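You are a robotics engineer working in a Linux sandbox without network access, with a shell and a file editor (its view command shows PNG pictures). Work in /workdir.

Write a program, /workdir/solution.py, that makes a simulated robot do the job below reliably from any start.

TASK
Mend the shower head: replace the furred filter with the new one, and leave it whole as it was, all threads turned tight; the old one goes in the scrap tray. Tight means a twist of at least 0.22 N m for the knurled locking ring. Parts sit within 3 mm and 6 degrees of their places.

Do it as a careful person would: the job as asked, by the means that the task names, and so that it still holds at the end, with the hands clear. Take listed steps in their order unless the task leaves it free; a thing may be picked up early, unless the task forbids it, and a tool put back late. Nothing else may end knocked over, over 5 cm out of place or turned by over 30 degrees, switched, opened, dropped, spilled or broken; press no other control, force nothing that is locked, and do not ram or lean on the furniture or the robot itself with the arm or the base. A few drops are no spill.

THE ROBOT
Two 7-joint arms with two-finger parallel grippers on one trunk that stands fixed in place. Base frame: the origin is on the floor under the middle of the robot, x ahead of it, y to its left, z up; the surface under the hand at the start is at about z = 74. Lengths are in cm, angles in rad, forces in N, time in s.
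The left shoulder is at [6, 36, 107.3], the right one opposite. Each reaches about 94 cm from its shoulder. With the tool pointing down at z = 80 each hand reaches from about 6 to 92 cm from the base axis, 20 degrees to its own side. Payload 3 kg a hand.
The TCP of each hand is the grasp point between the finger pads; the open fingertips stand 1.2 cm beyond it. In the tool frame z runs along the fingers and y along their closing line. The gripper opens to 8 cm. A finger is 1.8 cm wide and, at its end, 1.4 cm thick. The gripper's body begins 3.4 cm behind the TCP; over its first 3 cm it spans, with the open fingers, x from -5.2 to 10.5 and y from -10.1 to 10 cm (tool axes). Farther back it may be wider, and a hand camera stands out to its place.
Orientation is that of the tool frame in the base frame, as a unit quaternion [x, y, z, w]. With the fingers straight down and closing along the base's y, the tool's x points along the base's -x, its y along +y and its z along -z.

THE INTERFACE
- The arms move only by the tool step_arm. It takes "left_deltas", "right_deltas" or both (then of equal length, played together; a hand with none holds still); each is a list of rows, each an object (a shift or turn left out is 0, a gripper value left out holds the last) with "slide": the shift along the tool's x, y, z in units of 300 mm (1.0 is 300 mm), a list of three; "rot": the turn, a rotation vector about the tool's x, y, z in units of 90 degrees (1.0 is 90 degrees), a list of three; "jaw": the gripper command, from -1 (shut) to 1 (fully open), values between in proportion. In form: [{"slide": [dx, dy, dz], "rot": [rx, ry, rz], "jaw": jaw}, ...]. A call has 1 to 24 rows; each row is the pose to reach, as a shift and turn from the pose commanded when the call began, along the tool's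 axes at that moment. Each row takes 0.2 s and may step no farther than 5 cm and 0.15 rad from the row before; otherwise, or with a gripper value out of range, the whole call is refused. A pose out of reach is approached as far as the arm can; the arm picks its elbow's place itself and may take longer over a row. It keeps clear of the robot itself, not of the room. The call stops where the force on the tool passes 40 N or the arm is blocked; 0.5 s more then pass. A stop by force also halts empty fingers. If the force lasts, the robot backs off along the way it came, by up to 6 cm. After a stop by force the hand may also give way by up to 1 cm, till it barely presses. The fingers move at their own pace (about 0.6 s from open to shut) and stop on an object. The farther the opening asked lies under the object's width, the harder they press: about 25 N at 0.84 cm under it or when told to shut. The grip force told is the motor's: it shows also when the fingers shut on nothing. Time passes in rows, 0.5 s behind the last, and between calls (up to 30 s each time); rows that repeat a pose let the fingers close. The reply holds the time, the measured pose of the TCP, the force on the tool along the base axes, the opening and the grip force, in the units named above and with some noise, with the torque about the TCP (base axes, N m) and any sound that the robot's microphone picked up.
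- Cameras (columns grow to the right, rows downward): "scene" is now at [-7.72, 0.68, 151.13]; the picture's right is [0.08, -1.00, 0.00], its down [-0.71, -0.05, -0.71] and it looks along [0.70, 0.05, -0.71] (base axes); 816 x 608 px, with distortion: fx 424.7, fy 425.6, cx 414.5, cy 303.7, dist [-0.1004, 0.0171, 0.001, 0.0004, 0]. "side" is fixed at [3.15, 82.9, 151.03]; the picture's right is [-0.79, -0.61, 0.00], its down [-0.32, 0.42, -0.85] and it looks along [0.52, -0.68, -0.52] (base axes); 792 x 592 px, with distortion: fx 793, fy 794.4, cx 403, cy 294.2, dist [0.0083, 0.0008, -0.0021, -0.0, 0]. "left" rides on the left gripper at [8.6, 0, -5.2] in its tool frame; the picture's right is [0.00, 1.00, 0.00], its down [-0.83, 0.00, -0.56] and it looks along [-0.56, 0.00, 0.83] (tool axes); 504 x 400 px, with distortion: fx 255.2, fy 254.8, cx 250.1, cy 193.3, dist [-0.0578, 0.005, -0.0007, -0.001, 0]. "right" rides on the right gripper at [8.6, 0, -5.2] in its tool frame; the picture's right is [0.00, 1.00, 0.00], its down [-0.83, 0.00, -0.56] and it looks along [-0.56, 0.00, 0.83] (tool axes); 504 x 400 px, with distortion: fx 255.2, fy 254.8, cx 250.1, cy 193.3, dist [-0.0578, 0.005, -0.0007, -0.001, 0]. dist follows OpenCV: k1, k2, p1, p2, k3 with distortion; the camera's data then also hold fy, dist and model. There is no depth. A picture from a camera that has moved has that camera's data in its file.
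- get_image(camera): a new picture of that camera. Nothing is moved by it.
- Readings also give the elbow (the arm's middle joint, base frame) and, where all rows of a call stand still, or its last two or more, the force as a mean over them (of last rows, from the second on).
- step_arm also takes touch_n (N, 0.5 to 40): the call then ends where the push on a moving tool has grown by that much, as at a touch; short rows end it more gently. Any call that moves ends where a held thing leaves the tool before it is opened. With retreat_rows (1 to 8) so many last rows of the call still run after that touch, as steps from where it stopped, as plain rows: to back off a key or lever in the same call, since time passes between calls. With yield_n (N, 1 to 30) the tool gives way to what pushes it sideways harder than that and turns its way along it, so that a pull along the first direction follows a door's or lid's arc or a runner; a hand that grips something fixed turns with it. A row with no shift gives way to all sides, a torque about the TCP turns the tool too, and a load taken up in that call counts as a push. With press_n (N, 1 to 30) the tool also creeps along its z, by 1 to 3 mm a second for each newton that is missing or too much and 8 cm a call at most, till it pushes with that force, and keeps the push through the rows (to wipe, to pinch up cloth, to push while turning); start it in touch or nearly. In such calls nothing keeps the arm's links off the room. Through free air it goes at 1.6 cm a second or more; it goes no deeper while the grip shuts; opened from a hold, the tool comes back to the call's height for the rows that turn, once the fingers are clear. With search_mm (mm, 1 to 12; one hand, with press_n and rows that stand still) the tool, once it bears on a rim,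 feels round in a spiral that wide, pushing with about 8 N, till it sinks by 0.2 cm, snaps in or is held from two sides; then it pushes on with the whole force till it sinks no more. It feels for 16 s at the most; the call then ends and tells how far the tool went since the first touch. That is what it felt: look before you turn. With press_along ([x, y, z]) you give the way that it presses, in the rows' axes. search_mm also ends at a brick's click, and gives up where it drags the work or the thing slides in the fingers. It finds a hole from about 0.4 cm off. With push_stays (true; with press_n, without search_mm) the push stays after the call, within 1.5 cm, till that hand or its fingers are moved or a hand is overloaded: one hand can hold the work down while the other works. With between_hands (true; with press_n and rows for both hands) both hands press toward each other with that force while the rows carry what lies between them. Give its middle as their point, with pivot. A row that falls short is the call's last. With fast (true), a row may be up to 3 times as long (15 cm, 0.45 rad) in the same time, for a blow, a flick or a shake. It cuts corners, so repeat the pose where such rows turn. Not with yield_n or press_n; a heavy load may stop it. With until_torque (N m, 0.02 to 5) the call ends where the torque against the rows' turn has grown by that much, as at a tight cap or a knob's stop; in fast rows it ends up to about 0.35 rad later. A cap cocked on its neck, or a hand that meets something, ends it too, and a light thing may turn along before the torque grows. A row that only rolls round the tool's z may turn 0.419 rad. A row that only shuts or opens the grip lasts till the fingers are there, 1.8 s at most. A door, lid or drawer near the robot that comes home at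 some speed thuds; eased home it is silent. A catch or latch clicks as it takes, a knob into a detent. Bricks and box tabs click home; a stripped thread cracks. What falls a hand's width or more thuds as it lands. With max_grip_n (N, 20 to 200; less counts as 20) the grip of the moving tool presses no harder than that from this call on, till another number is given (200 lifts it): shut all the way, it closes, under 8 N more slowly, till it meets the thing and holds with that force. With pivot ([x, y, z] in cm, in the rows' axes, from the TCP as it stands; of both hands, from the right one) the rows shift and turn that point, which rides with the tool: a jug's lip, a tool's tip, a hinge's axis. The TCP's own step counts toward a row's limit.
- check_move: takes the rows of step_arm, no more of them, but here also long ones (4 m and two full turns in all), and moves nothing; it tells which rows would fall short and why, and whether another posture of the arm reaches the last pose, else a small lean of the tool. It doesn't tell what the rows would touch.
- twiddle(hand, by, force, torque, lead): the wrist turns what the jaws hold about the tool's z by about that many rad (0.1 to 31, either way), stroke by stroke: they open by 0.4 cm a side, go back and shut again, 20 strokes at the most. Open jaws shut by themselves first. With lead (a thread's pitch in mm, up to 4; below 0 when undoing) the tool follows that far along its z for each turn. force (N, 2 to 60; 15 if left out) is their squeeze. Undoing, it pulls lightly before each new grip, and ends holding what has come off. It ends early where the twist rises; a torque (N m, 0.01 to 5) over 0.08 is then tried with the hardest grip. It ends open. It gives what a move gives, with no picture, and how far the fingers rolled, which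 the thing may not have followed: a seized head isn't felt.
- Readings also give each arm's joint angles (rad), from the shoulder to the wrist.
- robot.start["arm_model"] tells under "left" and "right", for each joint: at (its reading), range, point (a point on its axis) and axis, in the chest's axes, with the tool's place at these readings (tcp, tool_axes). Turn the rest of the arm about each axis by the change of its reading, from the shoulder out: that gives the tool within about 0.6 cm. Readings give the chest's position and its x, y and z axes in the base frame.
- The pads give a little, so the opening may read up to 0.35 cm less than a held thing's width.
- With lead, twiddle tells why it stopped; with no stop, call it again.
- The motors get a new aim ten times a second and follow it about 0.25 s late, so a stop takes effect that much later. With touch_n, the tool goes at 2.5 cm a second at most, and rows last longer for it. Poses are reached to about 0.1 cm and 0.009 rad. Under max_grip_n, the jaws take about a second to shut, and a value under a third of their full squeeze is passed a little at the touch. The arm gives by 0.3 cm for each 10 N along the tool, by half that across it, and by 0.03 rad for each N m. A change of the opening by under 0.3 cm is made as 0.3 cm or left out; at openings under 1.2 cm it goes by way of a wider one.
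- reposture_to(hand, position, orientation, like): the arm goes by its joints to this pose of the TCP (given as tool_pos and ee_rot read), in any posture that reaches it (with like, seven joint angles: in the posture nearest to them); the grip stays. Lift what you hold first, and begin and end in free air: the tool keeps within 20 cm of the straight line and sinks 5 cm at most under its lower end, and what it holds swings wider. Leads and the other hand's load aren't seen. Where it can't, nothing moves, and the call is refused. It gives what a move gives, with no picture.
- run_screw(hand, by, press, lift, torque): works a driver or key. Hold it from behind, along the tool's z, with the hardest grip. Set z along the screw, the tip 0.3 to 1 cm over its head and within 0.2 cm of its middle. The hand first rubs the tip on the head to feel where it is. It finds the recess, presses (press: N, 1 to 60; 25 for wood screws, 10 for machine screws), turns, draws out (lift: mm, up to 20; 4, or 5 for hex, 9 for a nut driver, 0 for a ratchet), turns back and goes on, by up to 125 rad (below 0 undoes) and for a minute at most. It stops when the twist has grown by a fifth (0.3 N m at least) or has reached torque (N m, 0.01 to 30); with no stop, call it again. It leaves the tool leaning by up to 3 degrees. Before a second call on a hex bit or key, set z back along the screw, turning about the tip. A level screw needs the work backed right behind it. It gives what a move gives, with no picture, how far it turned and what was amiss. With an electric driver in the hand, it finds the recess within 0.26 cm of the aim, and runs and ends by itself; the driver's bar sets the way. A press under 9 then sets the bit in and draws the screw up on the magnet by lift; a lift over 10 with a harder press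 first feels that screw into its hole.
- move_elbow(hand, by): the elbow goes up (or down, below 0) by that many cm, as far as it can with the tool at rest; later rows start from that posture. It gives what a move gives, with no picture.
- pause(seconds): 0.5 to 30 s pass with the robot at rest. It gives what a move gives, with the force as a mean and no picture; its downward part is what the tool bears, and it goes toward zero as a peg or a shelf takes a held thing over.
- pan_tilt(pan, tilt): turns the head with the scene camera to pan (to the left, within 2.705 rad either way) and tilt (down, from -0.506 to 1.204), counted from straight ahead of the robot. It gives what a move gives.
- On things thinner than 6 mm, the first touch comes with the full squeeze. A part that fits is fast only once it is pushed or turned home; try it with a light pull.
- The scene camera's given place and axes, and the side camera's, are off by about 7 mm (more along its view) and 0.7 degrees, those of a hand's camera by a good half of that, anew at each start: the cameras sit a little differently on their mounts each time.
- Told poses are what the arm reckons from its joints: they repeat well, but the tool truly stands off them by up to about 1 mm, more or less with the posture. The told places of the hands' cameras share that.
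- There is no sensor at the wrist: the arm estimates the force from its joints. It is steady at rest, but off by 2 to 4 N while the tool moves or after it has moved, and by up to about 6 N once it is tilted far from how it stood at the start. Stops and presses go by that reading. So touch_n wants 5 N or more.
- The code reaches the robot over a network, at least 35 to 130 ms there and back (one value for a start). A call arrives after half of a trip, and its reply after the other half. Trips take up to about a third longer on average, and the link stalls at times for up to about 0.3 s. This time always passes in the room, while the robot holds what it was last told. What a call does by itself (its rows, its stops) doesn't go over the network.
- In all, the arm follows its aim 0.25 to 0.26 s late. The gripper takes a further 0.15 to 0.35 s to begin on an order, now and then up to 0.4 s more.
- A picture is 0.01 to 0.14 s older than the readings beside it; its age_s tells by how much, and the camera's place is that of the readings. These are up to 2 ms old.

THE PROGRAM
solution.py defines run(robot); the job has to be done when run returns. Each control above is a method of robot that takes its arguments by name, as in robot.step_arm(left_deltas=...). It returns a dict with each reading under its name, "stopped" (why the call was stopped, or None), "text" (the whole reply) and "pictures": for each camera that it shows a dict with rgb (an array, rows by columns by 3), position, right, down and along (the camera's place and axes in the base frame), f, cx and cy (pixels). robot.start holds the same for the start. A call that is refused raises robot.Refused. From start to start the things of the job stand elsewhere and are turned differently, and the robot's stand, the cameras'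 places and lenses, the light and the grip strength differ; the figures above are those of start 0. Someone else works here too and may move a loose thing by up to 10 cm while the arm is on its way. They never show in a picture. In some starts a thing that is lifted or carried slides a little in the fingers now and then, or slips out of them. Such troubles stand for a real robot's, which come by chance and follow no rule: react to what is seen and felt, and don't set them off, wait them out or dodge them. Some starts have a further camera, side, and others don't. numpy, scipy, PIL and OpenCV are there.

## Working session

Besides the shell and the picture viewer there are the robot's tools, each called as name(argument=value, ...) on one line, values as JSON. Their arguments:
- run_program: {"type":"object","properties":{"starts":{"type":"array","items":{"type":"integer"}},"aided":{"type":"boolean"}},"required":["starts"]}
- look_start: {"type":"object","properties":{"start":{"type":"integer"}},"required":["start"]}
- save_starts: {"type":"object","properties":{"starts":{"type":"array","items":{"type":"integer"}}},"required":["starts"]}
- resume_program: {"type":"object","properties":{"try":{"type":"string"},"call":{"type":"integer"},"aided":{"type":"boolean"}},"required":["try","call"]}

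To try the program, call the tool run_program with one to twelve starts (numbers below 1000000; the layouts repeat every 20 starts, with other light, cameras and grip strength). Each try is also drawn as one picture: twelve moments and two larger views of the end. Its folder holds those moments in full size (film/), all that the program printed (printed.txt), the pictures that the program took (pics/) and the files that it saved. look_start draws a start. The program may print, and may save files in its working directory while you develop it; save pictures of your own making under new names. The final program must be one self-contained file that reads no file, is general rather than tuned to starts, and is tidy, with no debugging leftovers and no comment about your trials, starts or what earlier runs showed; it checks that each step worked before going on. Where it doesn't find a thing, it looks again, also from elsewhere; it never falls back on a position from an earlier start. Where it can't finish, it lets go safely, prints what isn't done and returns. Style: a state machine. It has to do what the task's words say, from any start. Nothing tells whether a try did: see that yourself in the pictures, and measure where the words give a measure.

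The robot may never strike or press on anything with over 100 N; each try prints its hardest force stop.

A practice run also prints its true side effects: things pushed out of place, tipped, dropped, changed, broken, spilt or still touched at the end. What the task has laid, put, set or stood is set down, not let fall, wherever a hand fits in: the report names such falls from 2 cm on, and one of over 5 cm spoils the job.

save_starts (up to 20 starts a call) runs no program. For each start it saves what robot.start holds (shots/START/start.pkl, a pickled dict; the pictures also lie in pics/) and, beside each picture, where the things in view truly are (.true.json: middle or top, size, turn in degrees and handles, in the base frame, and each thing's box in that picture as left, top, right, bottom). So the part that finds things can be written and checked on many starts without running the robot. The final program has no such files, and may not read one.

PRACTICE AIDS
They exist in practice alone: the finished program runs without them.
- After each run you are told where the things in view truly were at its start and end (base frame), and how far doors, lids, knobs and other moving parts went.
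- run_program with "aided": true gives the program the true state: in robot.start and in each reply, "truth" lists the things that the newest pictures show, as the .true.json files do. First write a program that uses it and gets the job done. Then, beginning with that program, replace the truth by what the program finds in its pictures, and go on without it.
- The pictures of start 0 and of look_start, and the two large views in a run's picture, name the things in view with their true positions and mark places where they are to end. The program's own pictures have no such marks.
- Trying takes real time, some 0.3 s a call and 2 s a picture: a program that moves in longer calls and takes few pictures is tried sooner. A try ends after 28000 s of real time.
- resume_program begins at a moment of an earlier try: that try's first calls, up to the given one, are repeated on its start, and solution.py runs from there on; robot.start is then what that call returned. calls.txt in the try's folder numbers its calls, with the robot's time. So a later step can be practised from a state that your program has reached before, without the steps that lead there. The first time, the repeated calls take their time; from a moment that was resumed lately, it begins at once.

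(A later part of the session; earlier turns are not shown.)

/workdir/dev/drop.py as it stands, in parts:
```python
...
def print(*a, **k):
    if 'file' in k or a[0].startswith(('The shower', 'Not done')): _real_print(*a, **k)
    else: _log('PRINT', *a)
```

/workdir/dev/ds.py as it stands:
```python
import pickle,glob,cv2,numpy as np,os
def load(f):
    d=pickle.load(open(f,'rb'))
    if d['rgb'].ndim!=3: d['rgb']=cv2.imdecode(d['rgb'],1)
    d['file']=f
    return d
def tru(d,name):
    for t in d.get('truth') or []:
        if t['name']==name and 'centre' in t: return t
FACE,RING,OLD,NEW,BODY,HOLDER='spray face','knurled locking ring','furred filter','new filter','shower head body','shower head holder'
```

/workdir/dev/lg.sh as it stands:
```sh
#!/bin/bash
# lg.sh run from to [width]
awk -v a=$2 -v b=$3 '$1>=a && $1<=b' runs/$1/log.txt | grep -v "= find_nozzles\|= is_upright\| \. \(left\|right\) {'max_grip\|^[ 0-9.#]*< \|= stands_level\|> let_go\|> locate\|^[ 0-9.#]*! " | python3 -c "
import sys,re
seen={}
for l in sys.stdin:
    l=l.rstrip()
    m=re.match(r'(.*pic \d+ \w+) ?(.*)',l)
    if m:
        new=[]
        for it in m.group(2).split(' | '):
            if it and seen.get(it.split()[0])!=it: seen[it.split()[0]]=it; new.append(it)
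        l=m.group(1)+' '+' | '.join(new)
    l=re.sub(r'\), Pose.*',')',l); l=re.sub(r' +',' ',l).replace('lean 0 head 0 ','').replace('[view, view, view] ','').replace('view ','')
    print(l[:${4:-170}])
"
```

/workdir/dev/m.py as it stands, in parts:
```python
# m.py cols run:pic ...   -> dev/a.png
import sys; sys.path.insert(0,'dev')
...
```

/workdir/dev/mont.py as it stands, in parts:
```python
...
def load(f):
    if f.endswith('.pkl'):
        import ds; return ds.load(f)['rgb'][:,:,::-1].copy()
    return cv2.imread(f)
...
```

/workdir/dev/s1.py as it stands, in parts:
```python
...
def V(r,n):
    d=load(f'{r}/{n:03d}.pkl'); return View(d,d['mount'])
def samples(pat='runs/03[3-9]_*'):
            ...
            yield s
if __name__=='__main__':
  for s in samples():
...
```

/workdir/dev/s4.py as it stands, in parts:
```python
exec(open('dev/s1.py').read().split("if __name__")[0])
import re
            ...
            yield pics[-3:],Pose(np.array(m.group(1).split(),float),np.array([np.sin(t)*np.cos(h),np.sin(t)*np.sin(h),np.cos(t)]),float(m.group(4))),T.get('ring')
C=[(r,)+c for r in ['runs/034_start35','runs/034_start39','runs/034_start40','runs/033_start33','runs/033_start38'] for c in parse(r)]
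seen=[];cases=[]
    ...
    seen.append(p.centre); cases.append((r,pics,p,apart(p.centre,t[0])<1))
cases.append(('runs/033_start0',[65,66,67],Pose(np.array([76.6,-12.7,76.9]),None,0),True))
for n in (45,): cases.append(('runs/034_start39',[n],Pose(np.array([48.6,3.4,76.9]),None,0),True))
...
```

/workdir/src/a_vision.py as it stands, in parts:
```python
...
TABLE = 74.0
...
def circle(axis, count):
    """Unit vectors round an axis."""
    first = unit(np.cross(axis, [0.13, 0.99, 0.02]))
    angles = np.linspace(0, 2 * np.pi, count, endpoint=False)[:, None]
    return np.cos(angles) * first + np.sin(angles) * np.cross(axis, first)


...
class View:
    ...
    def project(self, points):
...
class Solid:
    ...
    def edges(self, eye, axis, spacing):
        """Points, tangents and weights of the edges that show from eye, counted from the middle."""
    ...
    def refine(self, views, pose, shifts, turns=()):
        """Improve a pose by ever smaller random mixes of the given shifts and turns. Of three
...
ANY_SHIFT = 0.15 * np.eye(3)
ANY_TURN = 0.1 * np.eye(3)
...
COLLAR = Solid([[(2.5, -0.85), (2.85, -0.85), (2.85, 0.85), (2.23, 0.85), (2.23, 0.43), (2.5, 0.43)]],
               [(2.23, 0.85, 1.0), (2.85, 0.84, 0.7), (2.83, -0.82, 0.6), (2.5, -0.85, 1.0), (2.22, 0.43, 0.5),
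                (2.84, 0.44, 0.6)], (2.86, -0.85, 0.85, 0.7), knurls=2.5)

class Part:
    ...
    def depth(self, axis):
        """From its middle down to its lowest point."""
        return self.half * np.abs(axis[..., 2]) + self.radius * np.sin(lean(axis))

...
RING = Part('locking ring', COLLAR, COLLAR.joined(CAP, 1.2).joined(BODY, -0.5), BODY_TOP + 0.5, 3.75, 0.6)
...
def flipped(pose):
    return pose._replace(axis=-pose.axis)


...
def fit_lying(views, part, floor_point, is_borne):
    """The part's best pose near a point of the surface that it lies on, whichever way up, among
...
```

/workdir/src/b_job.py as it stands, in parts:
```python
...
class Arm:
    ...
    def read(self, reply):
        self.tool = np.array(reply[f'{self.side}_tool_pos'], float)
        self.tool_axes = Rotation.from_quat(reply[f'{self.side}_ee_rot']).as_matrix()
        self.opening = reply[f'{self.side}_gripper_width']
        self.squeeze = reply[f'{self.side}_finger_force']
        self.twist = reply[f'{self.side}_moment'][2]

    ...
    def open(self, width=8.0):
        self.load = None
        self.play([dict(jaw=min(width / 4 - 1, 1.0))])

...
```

```bash
cd /workdir && sed -i 's/knurls=2.5/knurls=3.0/' src/a_vision.py && dev/lg.sh 034_start39 400 480 | grep "choose\|pic\|fit_lying" | cut -c1-140 | head; cat > dev/s5.py <<'EOF'
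exec(open('dev/s1.py').read().split("if __name__")[0])
for r,pics,pt in (('runs/034_start39',[46,47,48],[48.6,3.4,74]),('runs/033_start0',[65,66,67],[76.6,-12.7,74])):
    views=[V(r,n) for n in pics]; t0=time.time()
    p=fit_lying(views,RING,np.array(pt,float),lambda p:-0.6<p.centre[2]-RING.depth(p.axis)-TABLE<1.5)
    print(p and (p.centre,p.axis,round(p.score,2), round(COLLAR.refine(views,flipped(p),ANY_SHIFT,ANY_TURN).score,2),[round(COLLAR.refine([v],p,ANY_SHIFT/50).score,2) for v in views]),time.time()-t0)
    ims=[]
    for n,v in zip(pics,views):
        im=np.ascontiguousarray(load(f'{r}/{n:03d}.pkl')['rgb'][...,::-1]); c=v.project(np.array([pt[0],pt[1],76.9])).astype(int)
        im=cv2.copyMakeBorder(im,60,60,60,60,0)[c[1]:c[1]+120,c[0]:c[0]+120]; im=cv2.resize(np.uint8(255*(im/255)**0.7),None,fx=2.8,fy=2.8,interpolation=cv2.INTER_CUBIC)
        if p:
            P,_,_=COLLAR.edges(v.place-p.centre,p.axis,0.5)
            for q in (v.project(P+p.centre)-c+60.5)*2.8: cv2.circle(im,tuple(q.astype(int)),1,(0,255,0),-1)
        ims.append(im)
    globals().setdefault('rows',[]).append(np.hstack(ims))
cv2.imwrite('dev/a.png',np.vstack(rows))
EOF
python3 dev/s5.py
```

```text
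 408.0 #146 pic 44 left body [59.5, 0.0, 79.2] t0 | new [63.7, 27.7, 75.8] t0 | face [59.5, 0.0, 83.7] t0 | ring [53.9, 3.3, 76.1] t151
 414.5 #150 = choose -> Grasp([44.24 5.16 77.27] z [-0.24 -0.86 -0.45] y [-0.96 0.27 0. ])
 433.4 #159 pic 45 left ring [48.6, 3.4, 76.9] t90
 435.6 #161 pic 46 left 
 438.2 #163 pic 47 left 
 442.7 #165 pic 48 left 
 442.7 #165 = fit_lying locking ring [43.93 4.08 74. ] -> Pose([46.39 6.51 77. ] lean 90 head 51 s 0.32)
 457.6 #167 pic 49 left 
 460.2 #169 pic 50 left 
 462.9 #171 pic 51 left 
(array([48.55,  3.43, 76.84]), array([-0.25, -0.97,  0.  ]), np.float64(0.34), np.float64(0.28), [np.float64(0.29), np.float64(0.37), np.float64(0.32)]) 18.934539318084717
(array([ 76.62, -12.9 ,  77.07]), array([ 0.96,  0.27, -0.  ]), np.float64(0.38), np.float64(0.35), [np.float64(0.28), np.float64(0.34), np.float64(0.41)]) 19.219414472579956
```

View /workdir/dev/a.png

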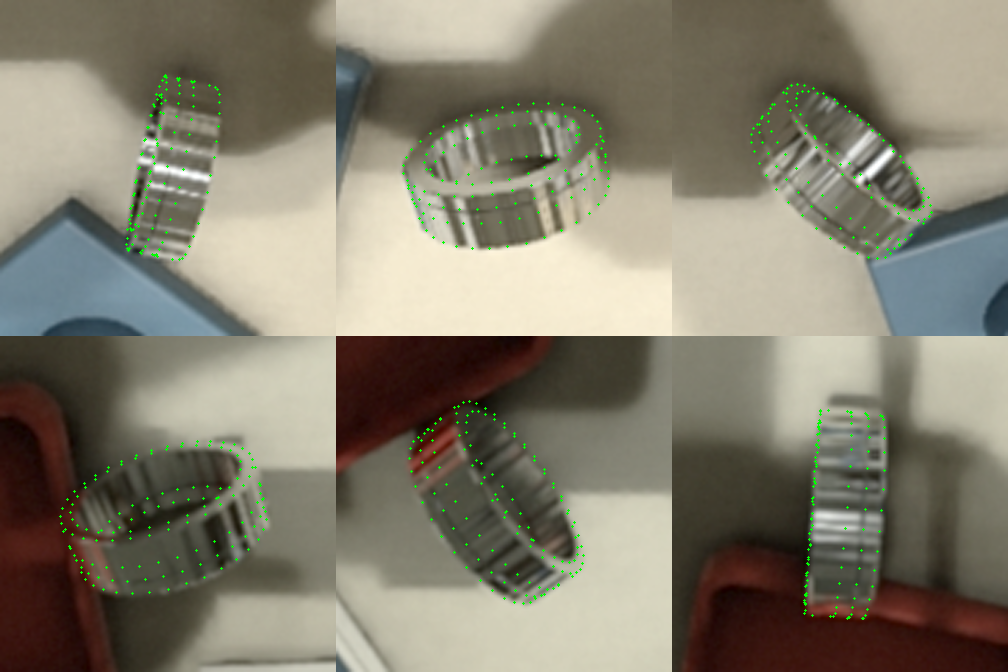

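```bash
cd /workdir && wc -l src/*.py && cat src/b_job.py | sed -n 1,520p
```

```text
  490 src/a_vision.py
  764 src/b_job.py
   76 src/z_dev.py
 1330 total


# ---------------------------------------------------------------------------------- arms

Grasp = namedtuple('Grasp', 'position axes')        # a pose of the hand


class Load(namedtuple('Load', 'part centre axis')):
    """A part between the fingers, in the tool's frame."""

    @classmethod
    def of(cls, part, pose, grasp):
        return cls(part, grasp.axes.T @ (pose.centre - grasp.position), grasp.axes.T @ pose.axis)

    @property
    def width(self):
        return 2 * self.part.half if abs(self.axis[1]) > 0.7 else self.part.width


@lru_cache
def gripper_points(width):
    """Points, in the tool's frame, that outline the gripper as it closes on a part of this width."""
    def box(xs, ys, zs):
        ticks = [np.linspace(low, high, int((high - low) / 1.5) + 2) for low, high in (xs, ys, zs)]
        return np.stack(np.meshgrid(*ticks), -1).reshape(-1, 3)

    inner = width / 2
    finger = np.vstack([box((-0.9, 0.9), (inner, inner + 2.5), (-0.6, 1.2)),
                        box((-1.1, 1.1), (inner, inner + 3.7), (-3.4, -1.6))])
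    return np.vstack([finger, finger * [1, -1, 1],
                      box((-2.6, 2.6), (-10.1, 10.1), (-6.4, -3.4)),
                      box((-5.2, 10.5), (-2.4, 2.4), (-6.4, -3.4)),
                      box((-5.2, 5.2), (-5.0, 5.0), (-26.0, -8.0))])


class Arm:
    """One arm with its gripper and camera. position and axes are the pose last commanded."""

    def __init__(self, robot, side):
        self.robot, self.side = robot, side
        self.sign = 1 if side == 'left' else -1
        self.shoulder = np.array([6.0, 36.0 * self.sign, 107.3])
        self.home = np.array([42.0, 42.0 * self.sign, TABLE + 30])
        self.mount = np.zeros(6)
        self.load = None
        self.tried = []             # poses that have not worked for the step at hand
        self.read(robot.start)
        self.position, self.axes = self.tool, self.tool_axes

    def read(self, reply):
        self.tool = np.array(reply[f'{self.side}_tool_pos'], float)
        self.tool_axes = Rotation.from_quat(reply[f'{self.side}_ee_rot']).as_matrix()
        self.opening = reply[f'{self.side}_gripper_width']
        self.squeeze = reply[f'{self.side}_finger_force']
        self.twist = reply[f'{self.side}_moment'][2]

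    @property
    def yaw(self):
        return np.arctan2(-self.tool_axes[0, 1], self.tool_axes[1, 1])

    def holds(self, width):
        return abs(self.opening - width) < 0.5 and self.squeeze > 5

    def carries(self):
        return self.load is not None and self.holds(self.load.width)

    def within_reach(self, point):
        """The nearest place over which the hand can stand."""
        distance = apart(point, self.shoulder)
        return at(self.shoulder + (point - self.shoulder) * min(1, REACH / distance), point[2])

    def row(self, position, axes):
        return dict(slide=list(self.axes.T @ (position - self.position) / 30),
                    rot=list(Rotation.from_matrix(self.axes.T @ axes).as_rotvec() / (np.pi / 2)))

    def choose(self, poses, approach):
        """The first pose, unlike those already tried, that the arm can reach from above and then
        from so far back along the fingers; None if there is none."""
        for pose in poses:
            if any(np.abs(pose.axes - axes).max() < 0.2 and apart(pose.position, position) < 2
                   for position, axes in self.tried):
                continue
            self.tried.append(pose)
            before = pose.position - approach * pose.axes[:, 2]
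            rows = [self.row(position, pose.axes) for position in (at(before, TRAVEL), before, pose.position)]
            if 'every row is in reach' in self.robot.check_move(**{f'{self.side}_deltas': rows})['text']:
                return pose
        self.tried.clear()
        return None

    def play(self, rows, **options):
        reply = self.robot.step_arm(**{f'{self.side}_deltas': rows}, **options)
        self.read(reply)
        return reply['stopped']

    def move(self, position=None, axes=None, stride=4.0, turn=0.13, rest=0, **options):
        """Go straight to a pose in rows of at most stride and turn. Returns whether a touch or a
        twist that the options ask for ended the move."""
        position = self.position if position is None else np.array(position, float)
        axes = self.axes if axes is None else axes
        while True:
            shift = self.axes.T @ (position - self.position)
            twist = Rotation.from_matrix(self.axes.T @ axes).as_rotvec()
            if turn > 0.15:
                twist[:2] = 0       # only rows that just roll may be this long
            needed = max(1, int(np.ceil(max(np.linalg.norm(shift) / stride, np.linalg.norm(twist) / turn))))
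            shares = np.arange(1, min(needed, 24 - rest) + 1) / needed
            stopped = self.play([dict(slide=list(shift * share / 30), rot=list(twist * share / (np.pi / 2)))
                                 for share in [*shares, *[shares[-1]] * rest]], **options)
            self.position = self.position + self.axes @ shift * shares[-1]
            self.axes = self.axes @ rot(twist * shares[-1])
            short = np.linalg.norm(self.tool - self.position)
            if stopped or 'press_n' in options or short > 0.4:
                self.position, self.axes = self.tool, self.tool_axes
            elif not options and turn <= 0.15:
                self.position = self.position + 0.25 * (self.tool - self.position)
                drift = Rotation.from_matrix(self.tool_axes @ self.axes.T).as_rotvec()
                self.axes = rot(0.25 * drift) @ self.axes
            if self.load and (not self.carries() or 'left the tool' in str(stopped)):
                raise Trouble(f'the {self.load.part.name} left the fingers')
            if stopped and not options:
                raise Trouble(f'the {self.side} arm was stopped: {stopped}')
            if not stopped and 'press_n' not in options and short > (1.0 if position[2] < TRAVEL else 5.0):
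                raise Trouble(f'the {self.side} arm falls short by {short:.0f} cm')
            if stopped or shares[-1] == 1:
                return bool(stopped)

    def rise(self, height=TRAVEL):
        if self.position[2] < height - 0.3:
            self.move(at(self.position, height), stride=1.5 if self.load else 3.0)

    def travel(self, position, axes=hand()):
        """Up, across and down, by way of the middle of the wrist's range if the turn is long."""
        self.rise(max(TRAVEL, min(position[2], TRAVEL + 4)))
        if abs(np.arctan2(-axes[0, 1], axes[1, 1]) - self.yaw) > 3.0:
            self.move(axes=hand())
        self.move(at(position, max(position[2], TRAVEL)), axes)
        if position[2] < TRAVEL and self.move(position, stride=2.5, touch_n=12):
            raise Trouble(f'the {self.side} hand met something on its way down')

    def go_home(self):
        if np.linalg.norm(self.position - self.home) > 1:
            self.travel(self.home)

    def open(self, width=8.0):
        self.load = None
        self.play([dict(jaw=min(width / 4 - 1, 1.0))])

    def shut(self, force=GRIP):
        self.play([dict(jaw=-1.0)], max_grip_n=force)

    def look(self):
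        return View(self.robot.get_image(camera=self.side)['pictures'][self.side], self.mount)

    def look_over(self, point, height=TRAVEL, yaw=0.0):
        self.travel(self.within_reach(at(point, height)), hand(yaw))
        return self.look()

    def held_pose(self):
        return Pose(self.tool + self.tool_axes @ self.load.centre, self.tool_axes @ self.load.axis, 1.0)

    def measure_load(self, view, solid):
        """See how the held part sits between the fingers, in which it may have slid."""
        x, y, z = self.tool_axes.T
        held = self.held_pose()
        pose = max((solid.refine([view], held._replace(centre=held.centre - slid * UP),
                                 [0.12 * x, 0.05 * y, 0.2 * z], [0.05 * y]) for slid in (0, 0.5, 1.0)),
                   key=lambda pose: pose.score)
        if pose.score < FAIR_FIT:
            raise Trouble(f'the {self.load.part.name} sits askew in the fingers')
        self.load = self.load._replace(centre=self.tool_axes.T @ (pose.centre - self.tool),
                                       axis=self.tool_axes.T @ pose.axis)
        return pose


# ---------------------------------------------------------------------------------- the bench

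class Bench:
    """What stands on the table, and the grasps and places that this leaves free."""
    AREA = level_grid(np.array([60.0, 0.0, TABLE]), 55, 0.5)
    PITCHES = np.arange(-12, 24) * 0.05
    PITCHED = np.array([hand(0, pitch) for pitch in PITCHES])

    def __init__(self):
        self.plates = {}            # plate: footprint
        self.places = {}            # part: where its middle was last seen or let go
        self.head = None            # the head's axis, at the height of the body's rim
        self.scene_error = np.zeros(3)
        self.room = None            # distance from what is not bare table

    def record(self, view):
        self.room = 0.5 * cv2.distanceTransform(np.uint8(bare_table(view.colour(self.AREA))), cv2.DIST_L2, 3)

    def move_head(self, centre):
        self.plates[HOLDER].centre = at(centre, TABLE)
        for part, place in self.places.items():
            if self.head is not None and self.on_head(place):
                self.places[part] = at(centre, place[2])
        self.head = at(centre, BODY_TOP)

    def on_head(self, centre):
        return apart(centre, self.head) < 3.0 and centre[2] > BODY_TOP - 1.5

    def is_seated(self, part, pose):
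        return self.on_head(pose.centre) and pose.centre[2] < part.seat + 0.3 and lean(pose.axis) < LEVEL

    def surface(self, point):
        """The point of the table or of a plate that lies under this one."""
        floors = [plate.floor for plate, footprint in self.plates.items() if footprint.outside(point) < 0]
        return at(point, max([TABLE] + floors))

    def bears(self, part, pose):
        """Whether the part would rest on something in this pose."""
        low = pose.centre[2] - part.depth(pose.axis)
        return self.on_head(pose.centre) or TABLE - 0.6 < low < self.surface(pose.centre)[2] + 1.5

    def heights(self, points, besides):
        """Height of whatever stands under each point, with a margin, apart from one part."""
        heights = np.where(apart(points, self.head) < 2.8, SEAL_TOP + 0.15, TABLE)
        for plate, footprint in self.plates.items():
            outside = footprint.outside(points)
            heights = np.maximum(heights, np.where(outside < -0.7, plate.floor, plate.rim) * (outside < 0.25))
        for part, place in self.places.items():
            if part is not besides:
                heights = np.maximum(heights, (place[2] + part.half + 0.5) * (apart(points, place) < part.radius + 0.4))
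        return heights

    def clearance(self, grasp, load):
        """How far the gripper stays over everything else as it takes or leaves a part."""
        points = gripper_points(load.width) @ grasp.axes.T + grasp.position
        points = np.vstack([points, points - 3 * grasp.axes[:, 2]])
        return (points[:, 2] - self.heights(points, load.part)).min()

    def free_spots(self, part):
        """Places on the bare table in front of the head, clear of the other parts, the best first."""
        spots = self.AREA[::5, ::5].reshape(-1, 3) - self.scene_error
        room = np.minimum(self.room[::5, ::5].ravel(), apart(spots, self.head) - 8.0)
        for footprint in self.plates.values():
            room = np.minimum(room, footprint.outside(spots))
        for other, place in self.places.items():
            if other is not part:
                room = np.minimum(room, apart(spots, place) - 5.0)
        wanted = np.array([min(self.head[0] - 16, 50), 0.5 * self.head[1] + 3])
        cost = (apart(spots, wanted) + 10 * np.maximum(7.0 - room, 0) + 5 * np.maximum(41 - spots[:, 0], 0)
                + 100 * (spots[:, 0] > self.head[0] - 6))
        return spots[np.argsort(cost)[:16]]

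    def tilts(self, load):
        """Ways to let go of a held part so that it settles square: (cost, the hand's pitch, its
        height), the best first. Upright is best, then on its side, from where it can be stood up."""
        part, axes, rises = load.part, self.PITCHED @ load.axis, self.PITCHED[:, 2]
        quarters = np.round(lean(axes) / (np.pi / 2))
        misses = np.abs(lean(axes) - quarters * np.pi / 2)
        heights = part.depth(axes) - rises @ load.centre
        good = (misses < part.settles(quarters == 1)) & (heights + (gripper_points(load.width) @ rises.T).min(0) > 0.15)
        costs = 10 * quarters * (part is not OLD) + 4 * misses + 0.2 * np.abs(self.PITCHES)
        return sorted(zip(costs[good], self.PITCHES[good], heights[good]))

    def rests(self, load, spots, side):
        """Free poses in which to set a held part down, the best first. A steeply pitched hand leans
        to its arm's own side, and a part left on its side should not point away from the robot."""
        options = []
        for cost, pitch, height in self.tilts(load):
            for yaw in (0, 0.8, -0.8, 1.3, -1.3, 1.7, -1.7):
                axes = hand(yaw, pitch)
                awkward = abs(yaw - 1.3 * side * (pitch > STEEP)) + 10 * max(axes[0] @ load.axis - 0.3, 0)
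                for rank, spot in enumerate(spots):
                    pose = Grasp(at(spot - axes @ load.centre, spot[2] + height), axes)
                    options.append((cost + 0.5 * awkward + 0.05 * rank, pose))
        return (pose for pose in cheapest_first(options) if self.clearance(pose, load) > 0.05)

    def grasps(self, part, pose):
        """Free grasps of a part, across it or by its ends, the best first: those from which it can
        be set down upright, then those with the hand most nearly straight."""
        options = []
        for yaw in np.arange(-7, 8) * 0.25:
            closing = hand(yaw)[:, 1]
            along = closing @ pose.axis
            by_ends = abs(along) > 0.95
            if abs(along) > 0.35 and not by_ends:
                continue
            closing = np.sign(along) * pose.axis if by_ends else unit(closing - along * pose.axis)
            under = unit(closing[2] * closing - UP)
            for pitch in np.arange(-7, 12) * 0.1:
                z = rot(pitch * closing) @ under
                inward = (part.radius - 1.1) * z if by_ends else np.sign(z @ pose.axis) * part.grip * pose.axis
                for back in (0.0, 0.3, 0.6):
                    grasp = Grasp(pose.centre - inward - back * z, np.c_[np.cross(closing, z), closing, z])
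                    load = Load.of(part, pose, grasp)
                    tilts, gap = self.tilts(load), self.clearance(grasp, load)
                    awkward = 0.3 * abs(yaw) + abs(pitch) + 25 * (abs(pitch) > STEEP) + 3 * abs(closing[2])
                    if tilts and gap > 0.05:
                        options.append((tilts[0][0] + awkward + 2 * back + 3 * max(0.25 - gap, 0), grasp))
        return cheapest_first(options)


def cheapest_first(options):
    return [option for _, option in sorted(options, key=lambda pair: pair[0])]


# ---------------------------------------------------------------------------------- the job

class State(Enum):
    SURVEY = 'find the head and the trays'
    CALIBRATE = 'measure the head with the hand cameras'
    UNSCREW = 'unscrew the locking ring'
    REMOVE_RING = 'set the locking ring aside'
    REMOVE_FACE = 'set the spray face aside'
    SCRAP_FILTER = 'put the furred filter in the scrap tray'
    FIT_FILTER = 'fit the new filter'
    FIT_FACE = 'fit the spray face'
    FIT_RING = 'put the locking ring on'
    TIGHTEN = 'turn the locking ring tight'
    INSPECT = 'check the closed head'
    DONE = 'done'


class Job:
    """The state machine. Each state is a method that returns the next state."""
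    MOST_VISITS = 14

    def __init__(self, robot):
        self.robot = robot
        self.left, self.right = Arm(robot, 'left'), Arm(robot, 'right')
        self.bench = Bench()
        self.engaged = THREAD       # how far the ring is screwed on
        self.scrapped = False       # whether the furred filter was set down in its tray

    def run(self):
        state, visits = State.SURVEY, Counter()
        while state is not State.DONE and visits[state] < self.MOST_VISITS:
            visits[state] += 1
            following = self.attempt(state.value, getattr(self, state.name.lower()))
            if following is None:
                self.let_go()
            state = following or state
        for arm in (self.left, self.right):
            self.attempt('draw the hands back', arm.go_home)
        states = list(State)
        undone = [later.value for later in states[states.index(state):-1]]
        print('Not done: ' + '; '.join(undone) + '.' if undone else 'The shower head is mended.')

    def attempt(self, aim, step, *arguments, **options):
        """What a step returns, or None after trouble."""
        try:
            return step(*arguments, **options)
        except (Trouble, self.robot.Refused) as trouble:
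            print(f'While trying to {aim}: {trouble}.')
            return None

    # ------------------------------------------------------------------ states

    def survey(self):
        bench = self.bench
        view = self.find_plates()
        bench.record(view)
        bench.move_head(bench.plates[HOLDER].centre)
        bench.places = {part: at(bench.head, part.seat) for part in (OLD, FACE, RING)}
        return State.CALIBRATE

    def calibrate(self):
        bench = self.bench
        seen = bench.head
        for arm in (self.right, self.left):
            self.use(arm)
            top, sightings = at(bench.head, HEAD_TOP), []
            for yaw, rise in ((0, 12), (0, 4.6), (0.9, 4.6), (-1.7, 10), (-1.7, 4.6)):
                view = arm.look_over(top, HEAD_TOP + rise, yaw * arm.sign)
                nozzles = find_nozzles(view, top, 4 if sightings else 12, np.linspace(0.88, 1.12, 9))
                if nozzles.score > GOOD_NOZZLES:
                    top = nozzles.centre
                    sightings.append((view, nozzles))
                elif not sightings:
                    print('The spray face is not where the scene camera showed it.')
                    return State.SURVEY
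            if len(sightings) < 4:
                raise Trouble('the nozzles do not show from all sides')
            arm.mount, top = solve_mount(sightings)
            bench.move_head(top)
        if apart(seen, bench.head) < 4:
            bench.scene_error = seen - bench.head
            for plate in (SPARES, SCRAP):
                bench.plates[plate].centre = bench.plates[plate].centre - bench.scene_error
        bench.places[NEW] = at(bench.plates[SPARES].centre, SPARES.floor + NEW.half)
        return State.UNSCREW

    def unscrew(self):
        """Turn the ring off in strokes. It is free once the face stays down when the ring is lifted."""
        arm, (low, high) = self.use(self.left), STROKE
        if self.reach_ring(arm, low) is None:
            return State.REMOVE_RING
        for stroke in range(12):
            self.grip_ring(arm, HARD_GRIP if stroke == 0 else GRIP)
            self.engaged = max(self.engaged - (high - low), 0)
            grip = self.ring_grip()
            last = self.engaged == 0
            arm.move(grip + 0.15 * last * UP, hand(high), turn=0.15 if stroke == 0 or last else 0.3)
            if last:
                arm.move(grip + 1.0 * UP, stride=0.4)
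                if self.face_stays(arm):
                    arm.load = Load(RING, RING.grip * UP, -UP)
                    return State.REMOVE_RING
                arm.move(grip, stride=0.4)
            arm.open(7.2)
            arm.move(grip, hand(low), turn=0.4)
        raise Trouble('the ring does not come free')

    def remove_ring(self):
        if self.left.load:
            self.put_down(self.left)
        pose = self.locate(RING)
        if self.bench.is_seated(RING, pose):
            return State.UNSCREW
        return State.REMOVE_FACE if self.is_aside(RING, pose) else State.REMOVE_RING

    def remove_face(self):
        return State.SCRAP_FILTER if self.is_aside(FACE, self.locate(FACE)) else State.REMOVE_FACE

    def scrap_filter(self):
        arm, tray = self.right, self.bench.plates[SCRAP]
        pose = self.locate(OLD)
        in_tray = tray.outside(pose.centre) < -1.0 and pose.centre[2] < SCRAP.rim
        if in_tray and self.scrapped:
            return State.FIT_FILTER
        self.scrapped = False
        if self.take(arm, OLD, pose):
            self.put_down(arm, [self.find_scrap_tray(arm)])
            self.scrapped = True
        elif in_tray:
            return State.FIT_FILTER
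        else:
            self.set_aside(OLD, pose)
        return State.SCRAP_FILTER

    def fit_filter(self):
        return State.FIT_FACE if self.is_fitted(NEW, STEM) else State.FIT_FILTER

    def fit_face(self):
        return State.FIT_RING if self.is_fitted(FACE, NEW) else State.FIT_FACE

    def fit_ring(self):
        return State.TIGHTEN if self.is_fitted(RING, FACE) else State.FIT_RING

    def tighten(self):
        """Press the ring into the thread's mouth and follow the thread down, the last of the way in
        short, slow strokes, until it bears the twist."""
        arm, (low, high) = self.use(self.left), STROKE
        if self.reach_ring(arm, high) is None:
            return State.FIT_RING
        for _ in range(20):
            free = THREAD - 0.8 - self.engaged
            slow = free < 0.5
            stroke = 1.15 if slow else min(high - low, free)
            self.grip_ring(arm, HARD_GRIP if slow else GRIP)
            start = arm.yaw
            if self.engaged == 0:
                resisted = arm.move(axes=hand(high - stroke), press_n=4, until_torque=AIM_TWIST)
            else:
                resisted = arm.move(self.ring_grip(stroke), hand(high - stroke), turn=0.05 if slow else 0.25,
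                                    until_torque=AIM_TWIST)
            self.engaged += start - arm.yaw
            if resisted and self.nip(arm) > TIGHT_TWIST:
                return State.INSPECT
            arm.open(7.2)
            if self.engaged > THREAD + 4:
                break
            arm.move(self.ring_grip(), hand(high), turn=0.4)
        print('The ring turns on without getting tight.')
        self.engaged = THREAD
        return State.UNSCREW

    def inspect(self):
        height = self.reach_ring(self.use(self.left), 0.0)
        if height is not None and height < RING_TIGHT + 0.3:
            return State.DONE
        print('The ring is tight but not down on the face.')
        return State.UNSCREW

    # ------------------------------------------------------------------ looking

    def use(self, arm):
        """Clear the work for one arm."""
        (self.right if arm is self.left else self.left).go_home()
        return arm

    def arms_for(self, part, point):
        """Both arms, first the one that should look at or take a part lying there."""
        usual, other = (self.right, self.left) if part is OLD else (self.left, self.right)
        far, near = apart(point, usual.shoulder), apart(point, other.shoulder)
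        return (other, usual) if far > max(REACH + 3, near) or far > near + 25 else (usual, other)

    def scene(self):
        for arm in (self.left, self.right):
            arm.go_home()
        return View(self.robot.get_image(camera='scene')['pictures']['scene'])

    def find_plates(self):
        for pan, tilt in ((0.0, 0.8), (0.3, 0.9), (-0.3, 0.7)):
            self.robot.pan_tilt(pan=pan, tilt=tilt)
            view, found = self.scene(), []
            for plate in (SCRAP, SPARES, HOLDER):
                found.append(find_plate(view, plate, (60, 0), 45, found))
                if found[-1] is None:
                    break
            else:
                self.bench.plates = {footprint.plate: footprint for footprint in found}
                return view
        raise Trouble('the holder or a tray does not show')

    def find_head(self, arm, top, yaw=0.0):
        """Look for the head by the part that is now its top: from close by, then from higher up,
        then with the scene camera's help. Returns the last close view."""
        bench = self.bench
        past_load = 1.5 * np.array([np.cos(yaw), np.sin(yaw), 0]) if arm.load else 0
        height = max(TRAVEL, top.seat + 9) if arm.load else TRAVEL
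        for attempt in range(5):
            wide = attempt % 2
            holder = attempt == 3 and find_plate(self.scene(), HOLDER, (60, 0), 45, [bench.plates[SPARES]])
            if holder:
                bench.move_head(holder.centre - bench.scene_error)
```

```bash
cd /workdir && sed -n 520,770p src/b_job.py
```

```text
                bench.move_head(holder.centre - bench.scene_error)
            view = arm.look_over(bench.head + past_load, height + 8 * wide, yaw)
            centre = sight_head(view, top, bench.head, 12 if wide else 1.5)
            if centre is not None:
                bench.move_head(centre)
                if not wide:
                    return view
        raise Trouble('the head does not show')

    def find_scrap_tray(self, arm):
        bench = self.bench
        for height in (TRAVEL, TRAVEL + 12):
            tray = find_plate(arm.look_over(bench.plates[SCRAP].centre, height), SCRAP, bench.plates[SCRAP].centre, 12)
            if tray:
                break
        else:
            tray = find_plate(self.scene(), SCRAP, (60, 0), 45)
            if tray is None:
                raise Trouble('the scrap tray does not show')
        bench.plates[SCRAP] = tray
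        return at(tray.centre, SCRAP.floor)

    def locate(self, part):
        """Find a part: upright near where it was last, or else lying anyhow wherever it may have got to."""
        last = self.bench.places[part]
        pose = self.find_standing(part, last)
        if pose is None:
            pose = self.search(part, last)
        elif part is OLD and pose.score < SURE_FIT:
            pose = self.find_lying(part, pose.centre - part.half * UP) or pose
        self.bench.places[part] = pose.centre
        return pose

    def find_standing(self, part, near):
        bench = self.bench
        arm = self.use(self.arms_for(part, near)[0])
        arm.open()
        if bench.on_head(near) and part is RING:
            height = self.reach_ring(arm, 0.0)
            if height is not None:
                return Pose(at(bench.head, height), UP, 1.0)
        elif bench.on_head(near):
            view = arm.look_over(bench.head)
            pose = fit_upright(view, part.seated, at(bench.head, part.seat), 1.5)[0]
            if is_upright(view, part, part.seated, pose) and stands_level(view, part.seated, pose, 0.35, LEVEL):
                bench.move_head(pose.centre)
                return pose
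        view = arm.look_over(near)
        for reach in (2, 12, 2):
            poses = fit_upright(view, part.solid, bench.surface(near) + part.half * UP, reach)
            pose = next((pose for pose in poses if is_upright(view, part, part.solid, pose)), None)
            if reach == 2 and pose and stands_level(view, part.solid, pose, 0.7, 1.5 * LEVEL):
                return pose
            if reach == 12 and pose is None:
                break
            if reach == 12:
                near = pose.centre
                view = arm.look_over(near)
        return None

    def find_lying(self, part, point):
        """Look at a point of a surface from three sides, and again if the part seems to lie beside it."""
        arm = self.use(self.arms_for(part, point)[0])
        for yaws in ((0, 1.2, -1.2), (-1.2, 0, 1.2)):
            stand = np.array([np.clip(point[0], NEAR, FAR), point[1], max(TRAVEL, point[2] + 10)])
            views = [arm.look_over(stand, stand[2], yaw) for yaw in yaws]
            pose = fit_lying(views, part, point, partial(self.bench.bears, part))
            if pose is None or pose.score < GOOD_FIT - 0.04 or apart(pose.centre, point) < 2.0:
                break
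            point = at(pose.centre, point[2])
        return pose if pose and pose.score > GOOD_FIT else None

    def search(self, part, last):
        """The best fit wherever a part may have got to. The ring's outline is the easiest to mistake."""
        print(f'Searching for the {part.name}.')
        searched, poses = [place for other, place in self.bench.places.items()
                           if other is not part and not self.bench.on_head(place)], []
        for point in self.suspects(part, last, searched):
            searched.append(point)
            poses += filter(None, [self.attempt('look closely', self.find_lying, part, point)])
            if poses and poses[-1].score > (SURE_FIT if part is RING else GOOD_FIT + 0.04):
                break
        if not poses:
            raise Trouble(f'the {part.name} is nowhere to be seen')
        return best_first(poses)[0]

    def suspects(self, part, last, searched):
        """Points of surfaces on which a lost part may lie: where it was, then where pictures from
        high up seem to show it, apart from the places already searched."""
        bench = self.bench
        yield bench.head + 1.0 * UP if apart(last, bench.head) < 4 else bench.surface(last)
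        stands = sorted((np.array([x, y, TABLE]) for x in (42, 62) for y in (-35, 0, 35)),
                        key=lambda stand: apart(stand, last))
        for stand in [np.array([np.clip(last[0] - 10, 42, 62), last[1], TABLE]), *stands]:
            view = self.use(self.left if stand[1] > 0 else self.right).look_over(stand, TABLE + 28)
            poses = glimpse(view, part, stand + [10, 0, 0], 25)
            for _ in range(3):
                pose = next((pose for pose in poses if pose.score > GOOD_FIT - 0.04 and pose.centre[0] < FAR + 10
                             and all(apart(pose.centre, place) > 2.5 for place in searched)), None)
                if pose:
                    yield bench.surface(pose.centre)

    def face_stays(self, arm):
        view, head = arm.look(), self.bench.head
        down, lifted = (FACE.solid.refine([view], Pose(at(head, FACE.seat + rise), UP, 0), SIDEWAYS / 2).score
                        for rise in (0, 0.9))
        return down > lifted

    def reach_ring(self, arm, yaw):
        """Bring the open hand down round the head, from where the ring's edges show best. Returns
        the height of the ring's middle, or None if it does not sit level on the head."""
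        arm.open()
        self.find_head(arm, FACE, yaw)
        if arm.move(self.ring_grip(), stride=1.0, touch_n=10):
            return None
        view = arm.look()
        pose = max((RING.seated.refine([view], Pose(at(self.bench.head, level), UP, 0), np.diag([0.03, 0.03, 0.08]))
                    for level in np.arange(RING_TIGHT, HEAD_TOP, 0.3)), key=lambda pose: pose.score)
        return pose.centre[2] if pose.score > FAIR_FIT else None

    # ------------------------------------------------------------------ handling

    def ring_grip(self, further=0.0):
        """Where the hand holds the ring, now or after a further turn."""
        return at(self.bench.head, RING_TIGHT + 0.55 + LEAD * max(THREAD - self.engaged - further, 0))

    @staticmethod
    def grip_ring(arm, force):
        arm.shut(force)
        if not arm.holds(RING.width):
            raise Trouble('the fingers did not close on the ring')

    @staticmethod
    def nip(arm):
        """Turn the gripped ring on in small steps, since the twist reads well only at rest, and
        let go. Returns the twist that it bore."""
        slack, borne = arm.twist, 0
        for _ in range(14):
            arm.move(axes=rot(-0.025 * UP) @ arm.axes, rest=2)
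            borne += arm.twist - slack > AIM_TWIST
            if borne == 3:
                break
        loaded = arm.twist
        arm.open(7.2)
        return loaded - arm.twist

    def take(self, arm, part, pose):
        """Grip a part. Returns False if this arm has no free grasp of it."""
        bench = self.bench
        grasp = arm.choose(bench.grasps(part, pose), 4)
        if grasp is None:
            return False
        load = Load.of(part, pose, grasp)
        self.use(arm).open(load.width + 2.2)
        arm.travel(grasp.position - 4 * grasp.axes[:, 2], grasp.axes)
        solid = part.seated if bench.on_head(pose.centre) else part.solid
        close = solid.refine([arm.look()], pose, SIDEWAYS)
        if close.score < FAIR_FIT:
            raise Trouble(f'the {part.name} is no longer where it was seen')
        if arm.move(grasp.position + close.centre - pose.centre, stride=0.8, touch_n=10):
            raise Trouble(f'the hand met something on its way to the {part.name}')
        arm.shut()
        if not arm.holds(load.width):
            raise Trouble(f'the fingers did not close on the {part.name}')
        arm.load = load
        arm.tried.clear()
        return True

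    def put_down(self, arm, spots=None):
        """Set the held part down at one of the spots, or else on the bare table, as nearly upright
        as the hand can."""
        part = arm.load.part
        arm.rise()
        rest = arm.choose(self.bench.rests(arm.load, spots or self.bench.free_spots(part), arm.sign), 3)
        if rest is None:
            raise Trouble(f'the hand cannot set the {part.name} down')
        arm.travel(rest.position + 2.0 * UP, rest.axes)
        arm.move(rest.position - 0.6 * UP, stride=0.2, touch_n=5)
        self.release(arm)

    def release(self, arm):
        self.bench.places[arm.load.part] = arm.held_pose().centre
        arm.tried.clear()
        arm.open(arm.load.width + 2.2)
        arm.move(arm.position - 3 * arm.axes[:, 2], stride=1.5)
        arm.rise()

    def set_aside(self, part, pose):
        for arm in self.arms_for(part, pose.centre):
            if self.take(arm, part, pose):
                return self.put_down(arm)
        raise Trouble(f'neither hand can get at the {part.name}')

    def is_aside(self, part, pose):
        """Whether the part stands clear of the head; if not, it is moved."""
        if apart(pose.centre, self.bench.head) > 10 and lean(pose.axis) < LEVEL:
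            return True
        self.set_aside(part, pose)
        return False

    def is_fitted(self, part, base):
        """Whether the part is seen in its seat; if not, it is put there, or first stood up."""
        arm, pose = self.left, self.locate(part)
        if self.bench.is_seated(part, pose):
            return True
        if self.bench.on_head(pose.centre) or lean(pose.axis) > LEVEL or not self.take(arm, part, pose):
            self.set_aside(part, pose)
        elif lean(-arm.load.axis) > LEVEL:
            self.put_down(arm)
        else:
            self.insert(arm, base)
        return False

    def insert(self, arm, base):
        """Lower the held part into its seat by touch; if it stops short, feel round for the way in."""
        part = arm.load.part
        view = self.find_head(arm, base)
        if lean(arm.measure_load(view, part.solid).axis) > LEVEL:
            raise Trouble(f'the {part.name} has turned in the fingers')
        seated = at(self.bench.head, part.seat) - hand() @ arm.load.centre
        arm.move(at(seated, arm.position[2]))
        arm.move(seated + (part.entry + 1.0) * UP, stride=1.5)
        arm.move(seated - 0.5 * UP, stride=0.2, touch_n=5)
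        if arm.measure_load(arm.look(), part.seated).centre[2] > part.seat + 0.3:
            arm.move(rest=3, press_n=8, search_mm=3)
            if arm.measure_load(arm.look(), part.seated).centre[2] > part.seat + 0.3:
                raise Trouble(f'the {part.name} does not go into its seat')
        self.release(arm)

    def let_go(self):
        """After trouble, set down what is still held, at worst right where the hand is, and bring
        the empty hands up."""
        for arm in (self.left, self.right):
            if arm.carries():
                self.attempt('set it down', self.put_down, arm)
            if arm.carries():
                self.attempt('lower it', arm.move, at(arm.position, TABLE), stride=0.4, touch_n=5)
            if arm.load:
                self.bench.places[arm.load.part] = arm.held_pose().centre
            self.attempt('open the hand', arm.open)
            self.attempt('raise the hand', arm.rise)


def run(robot):
    Job(robot).run()
```

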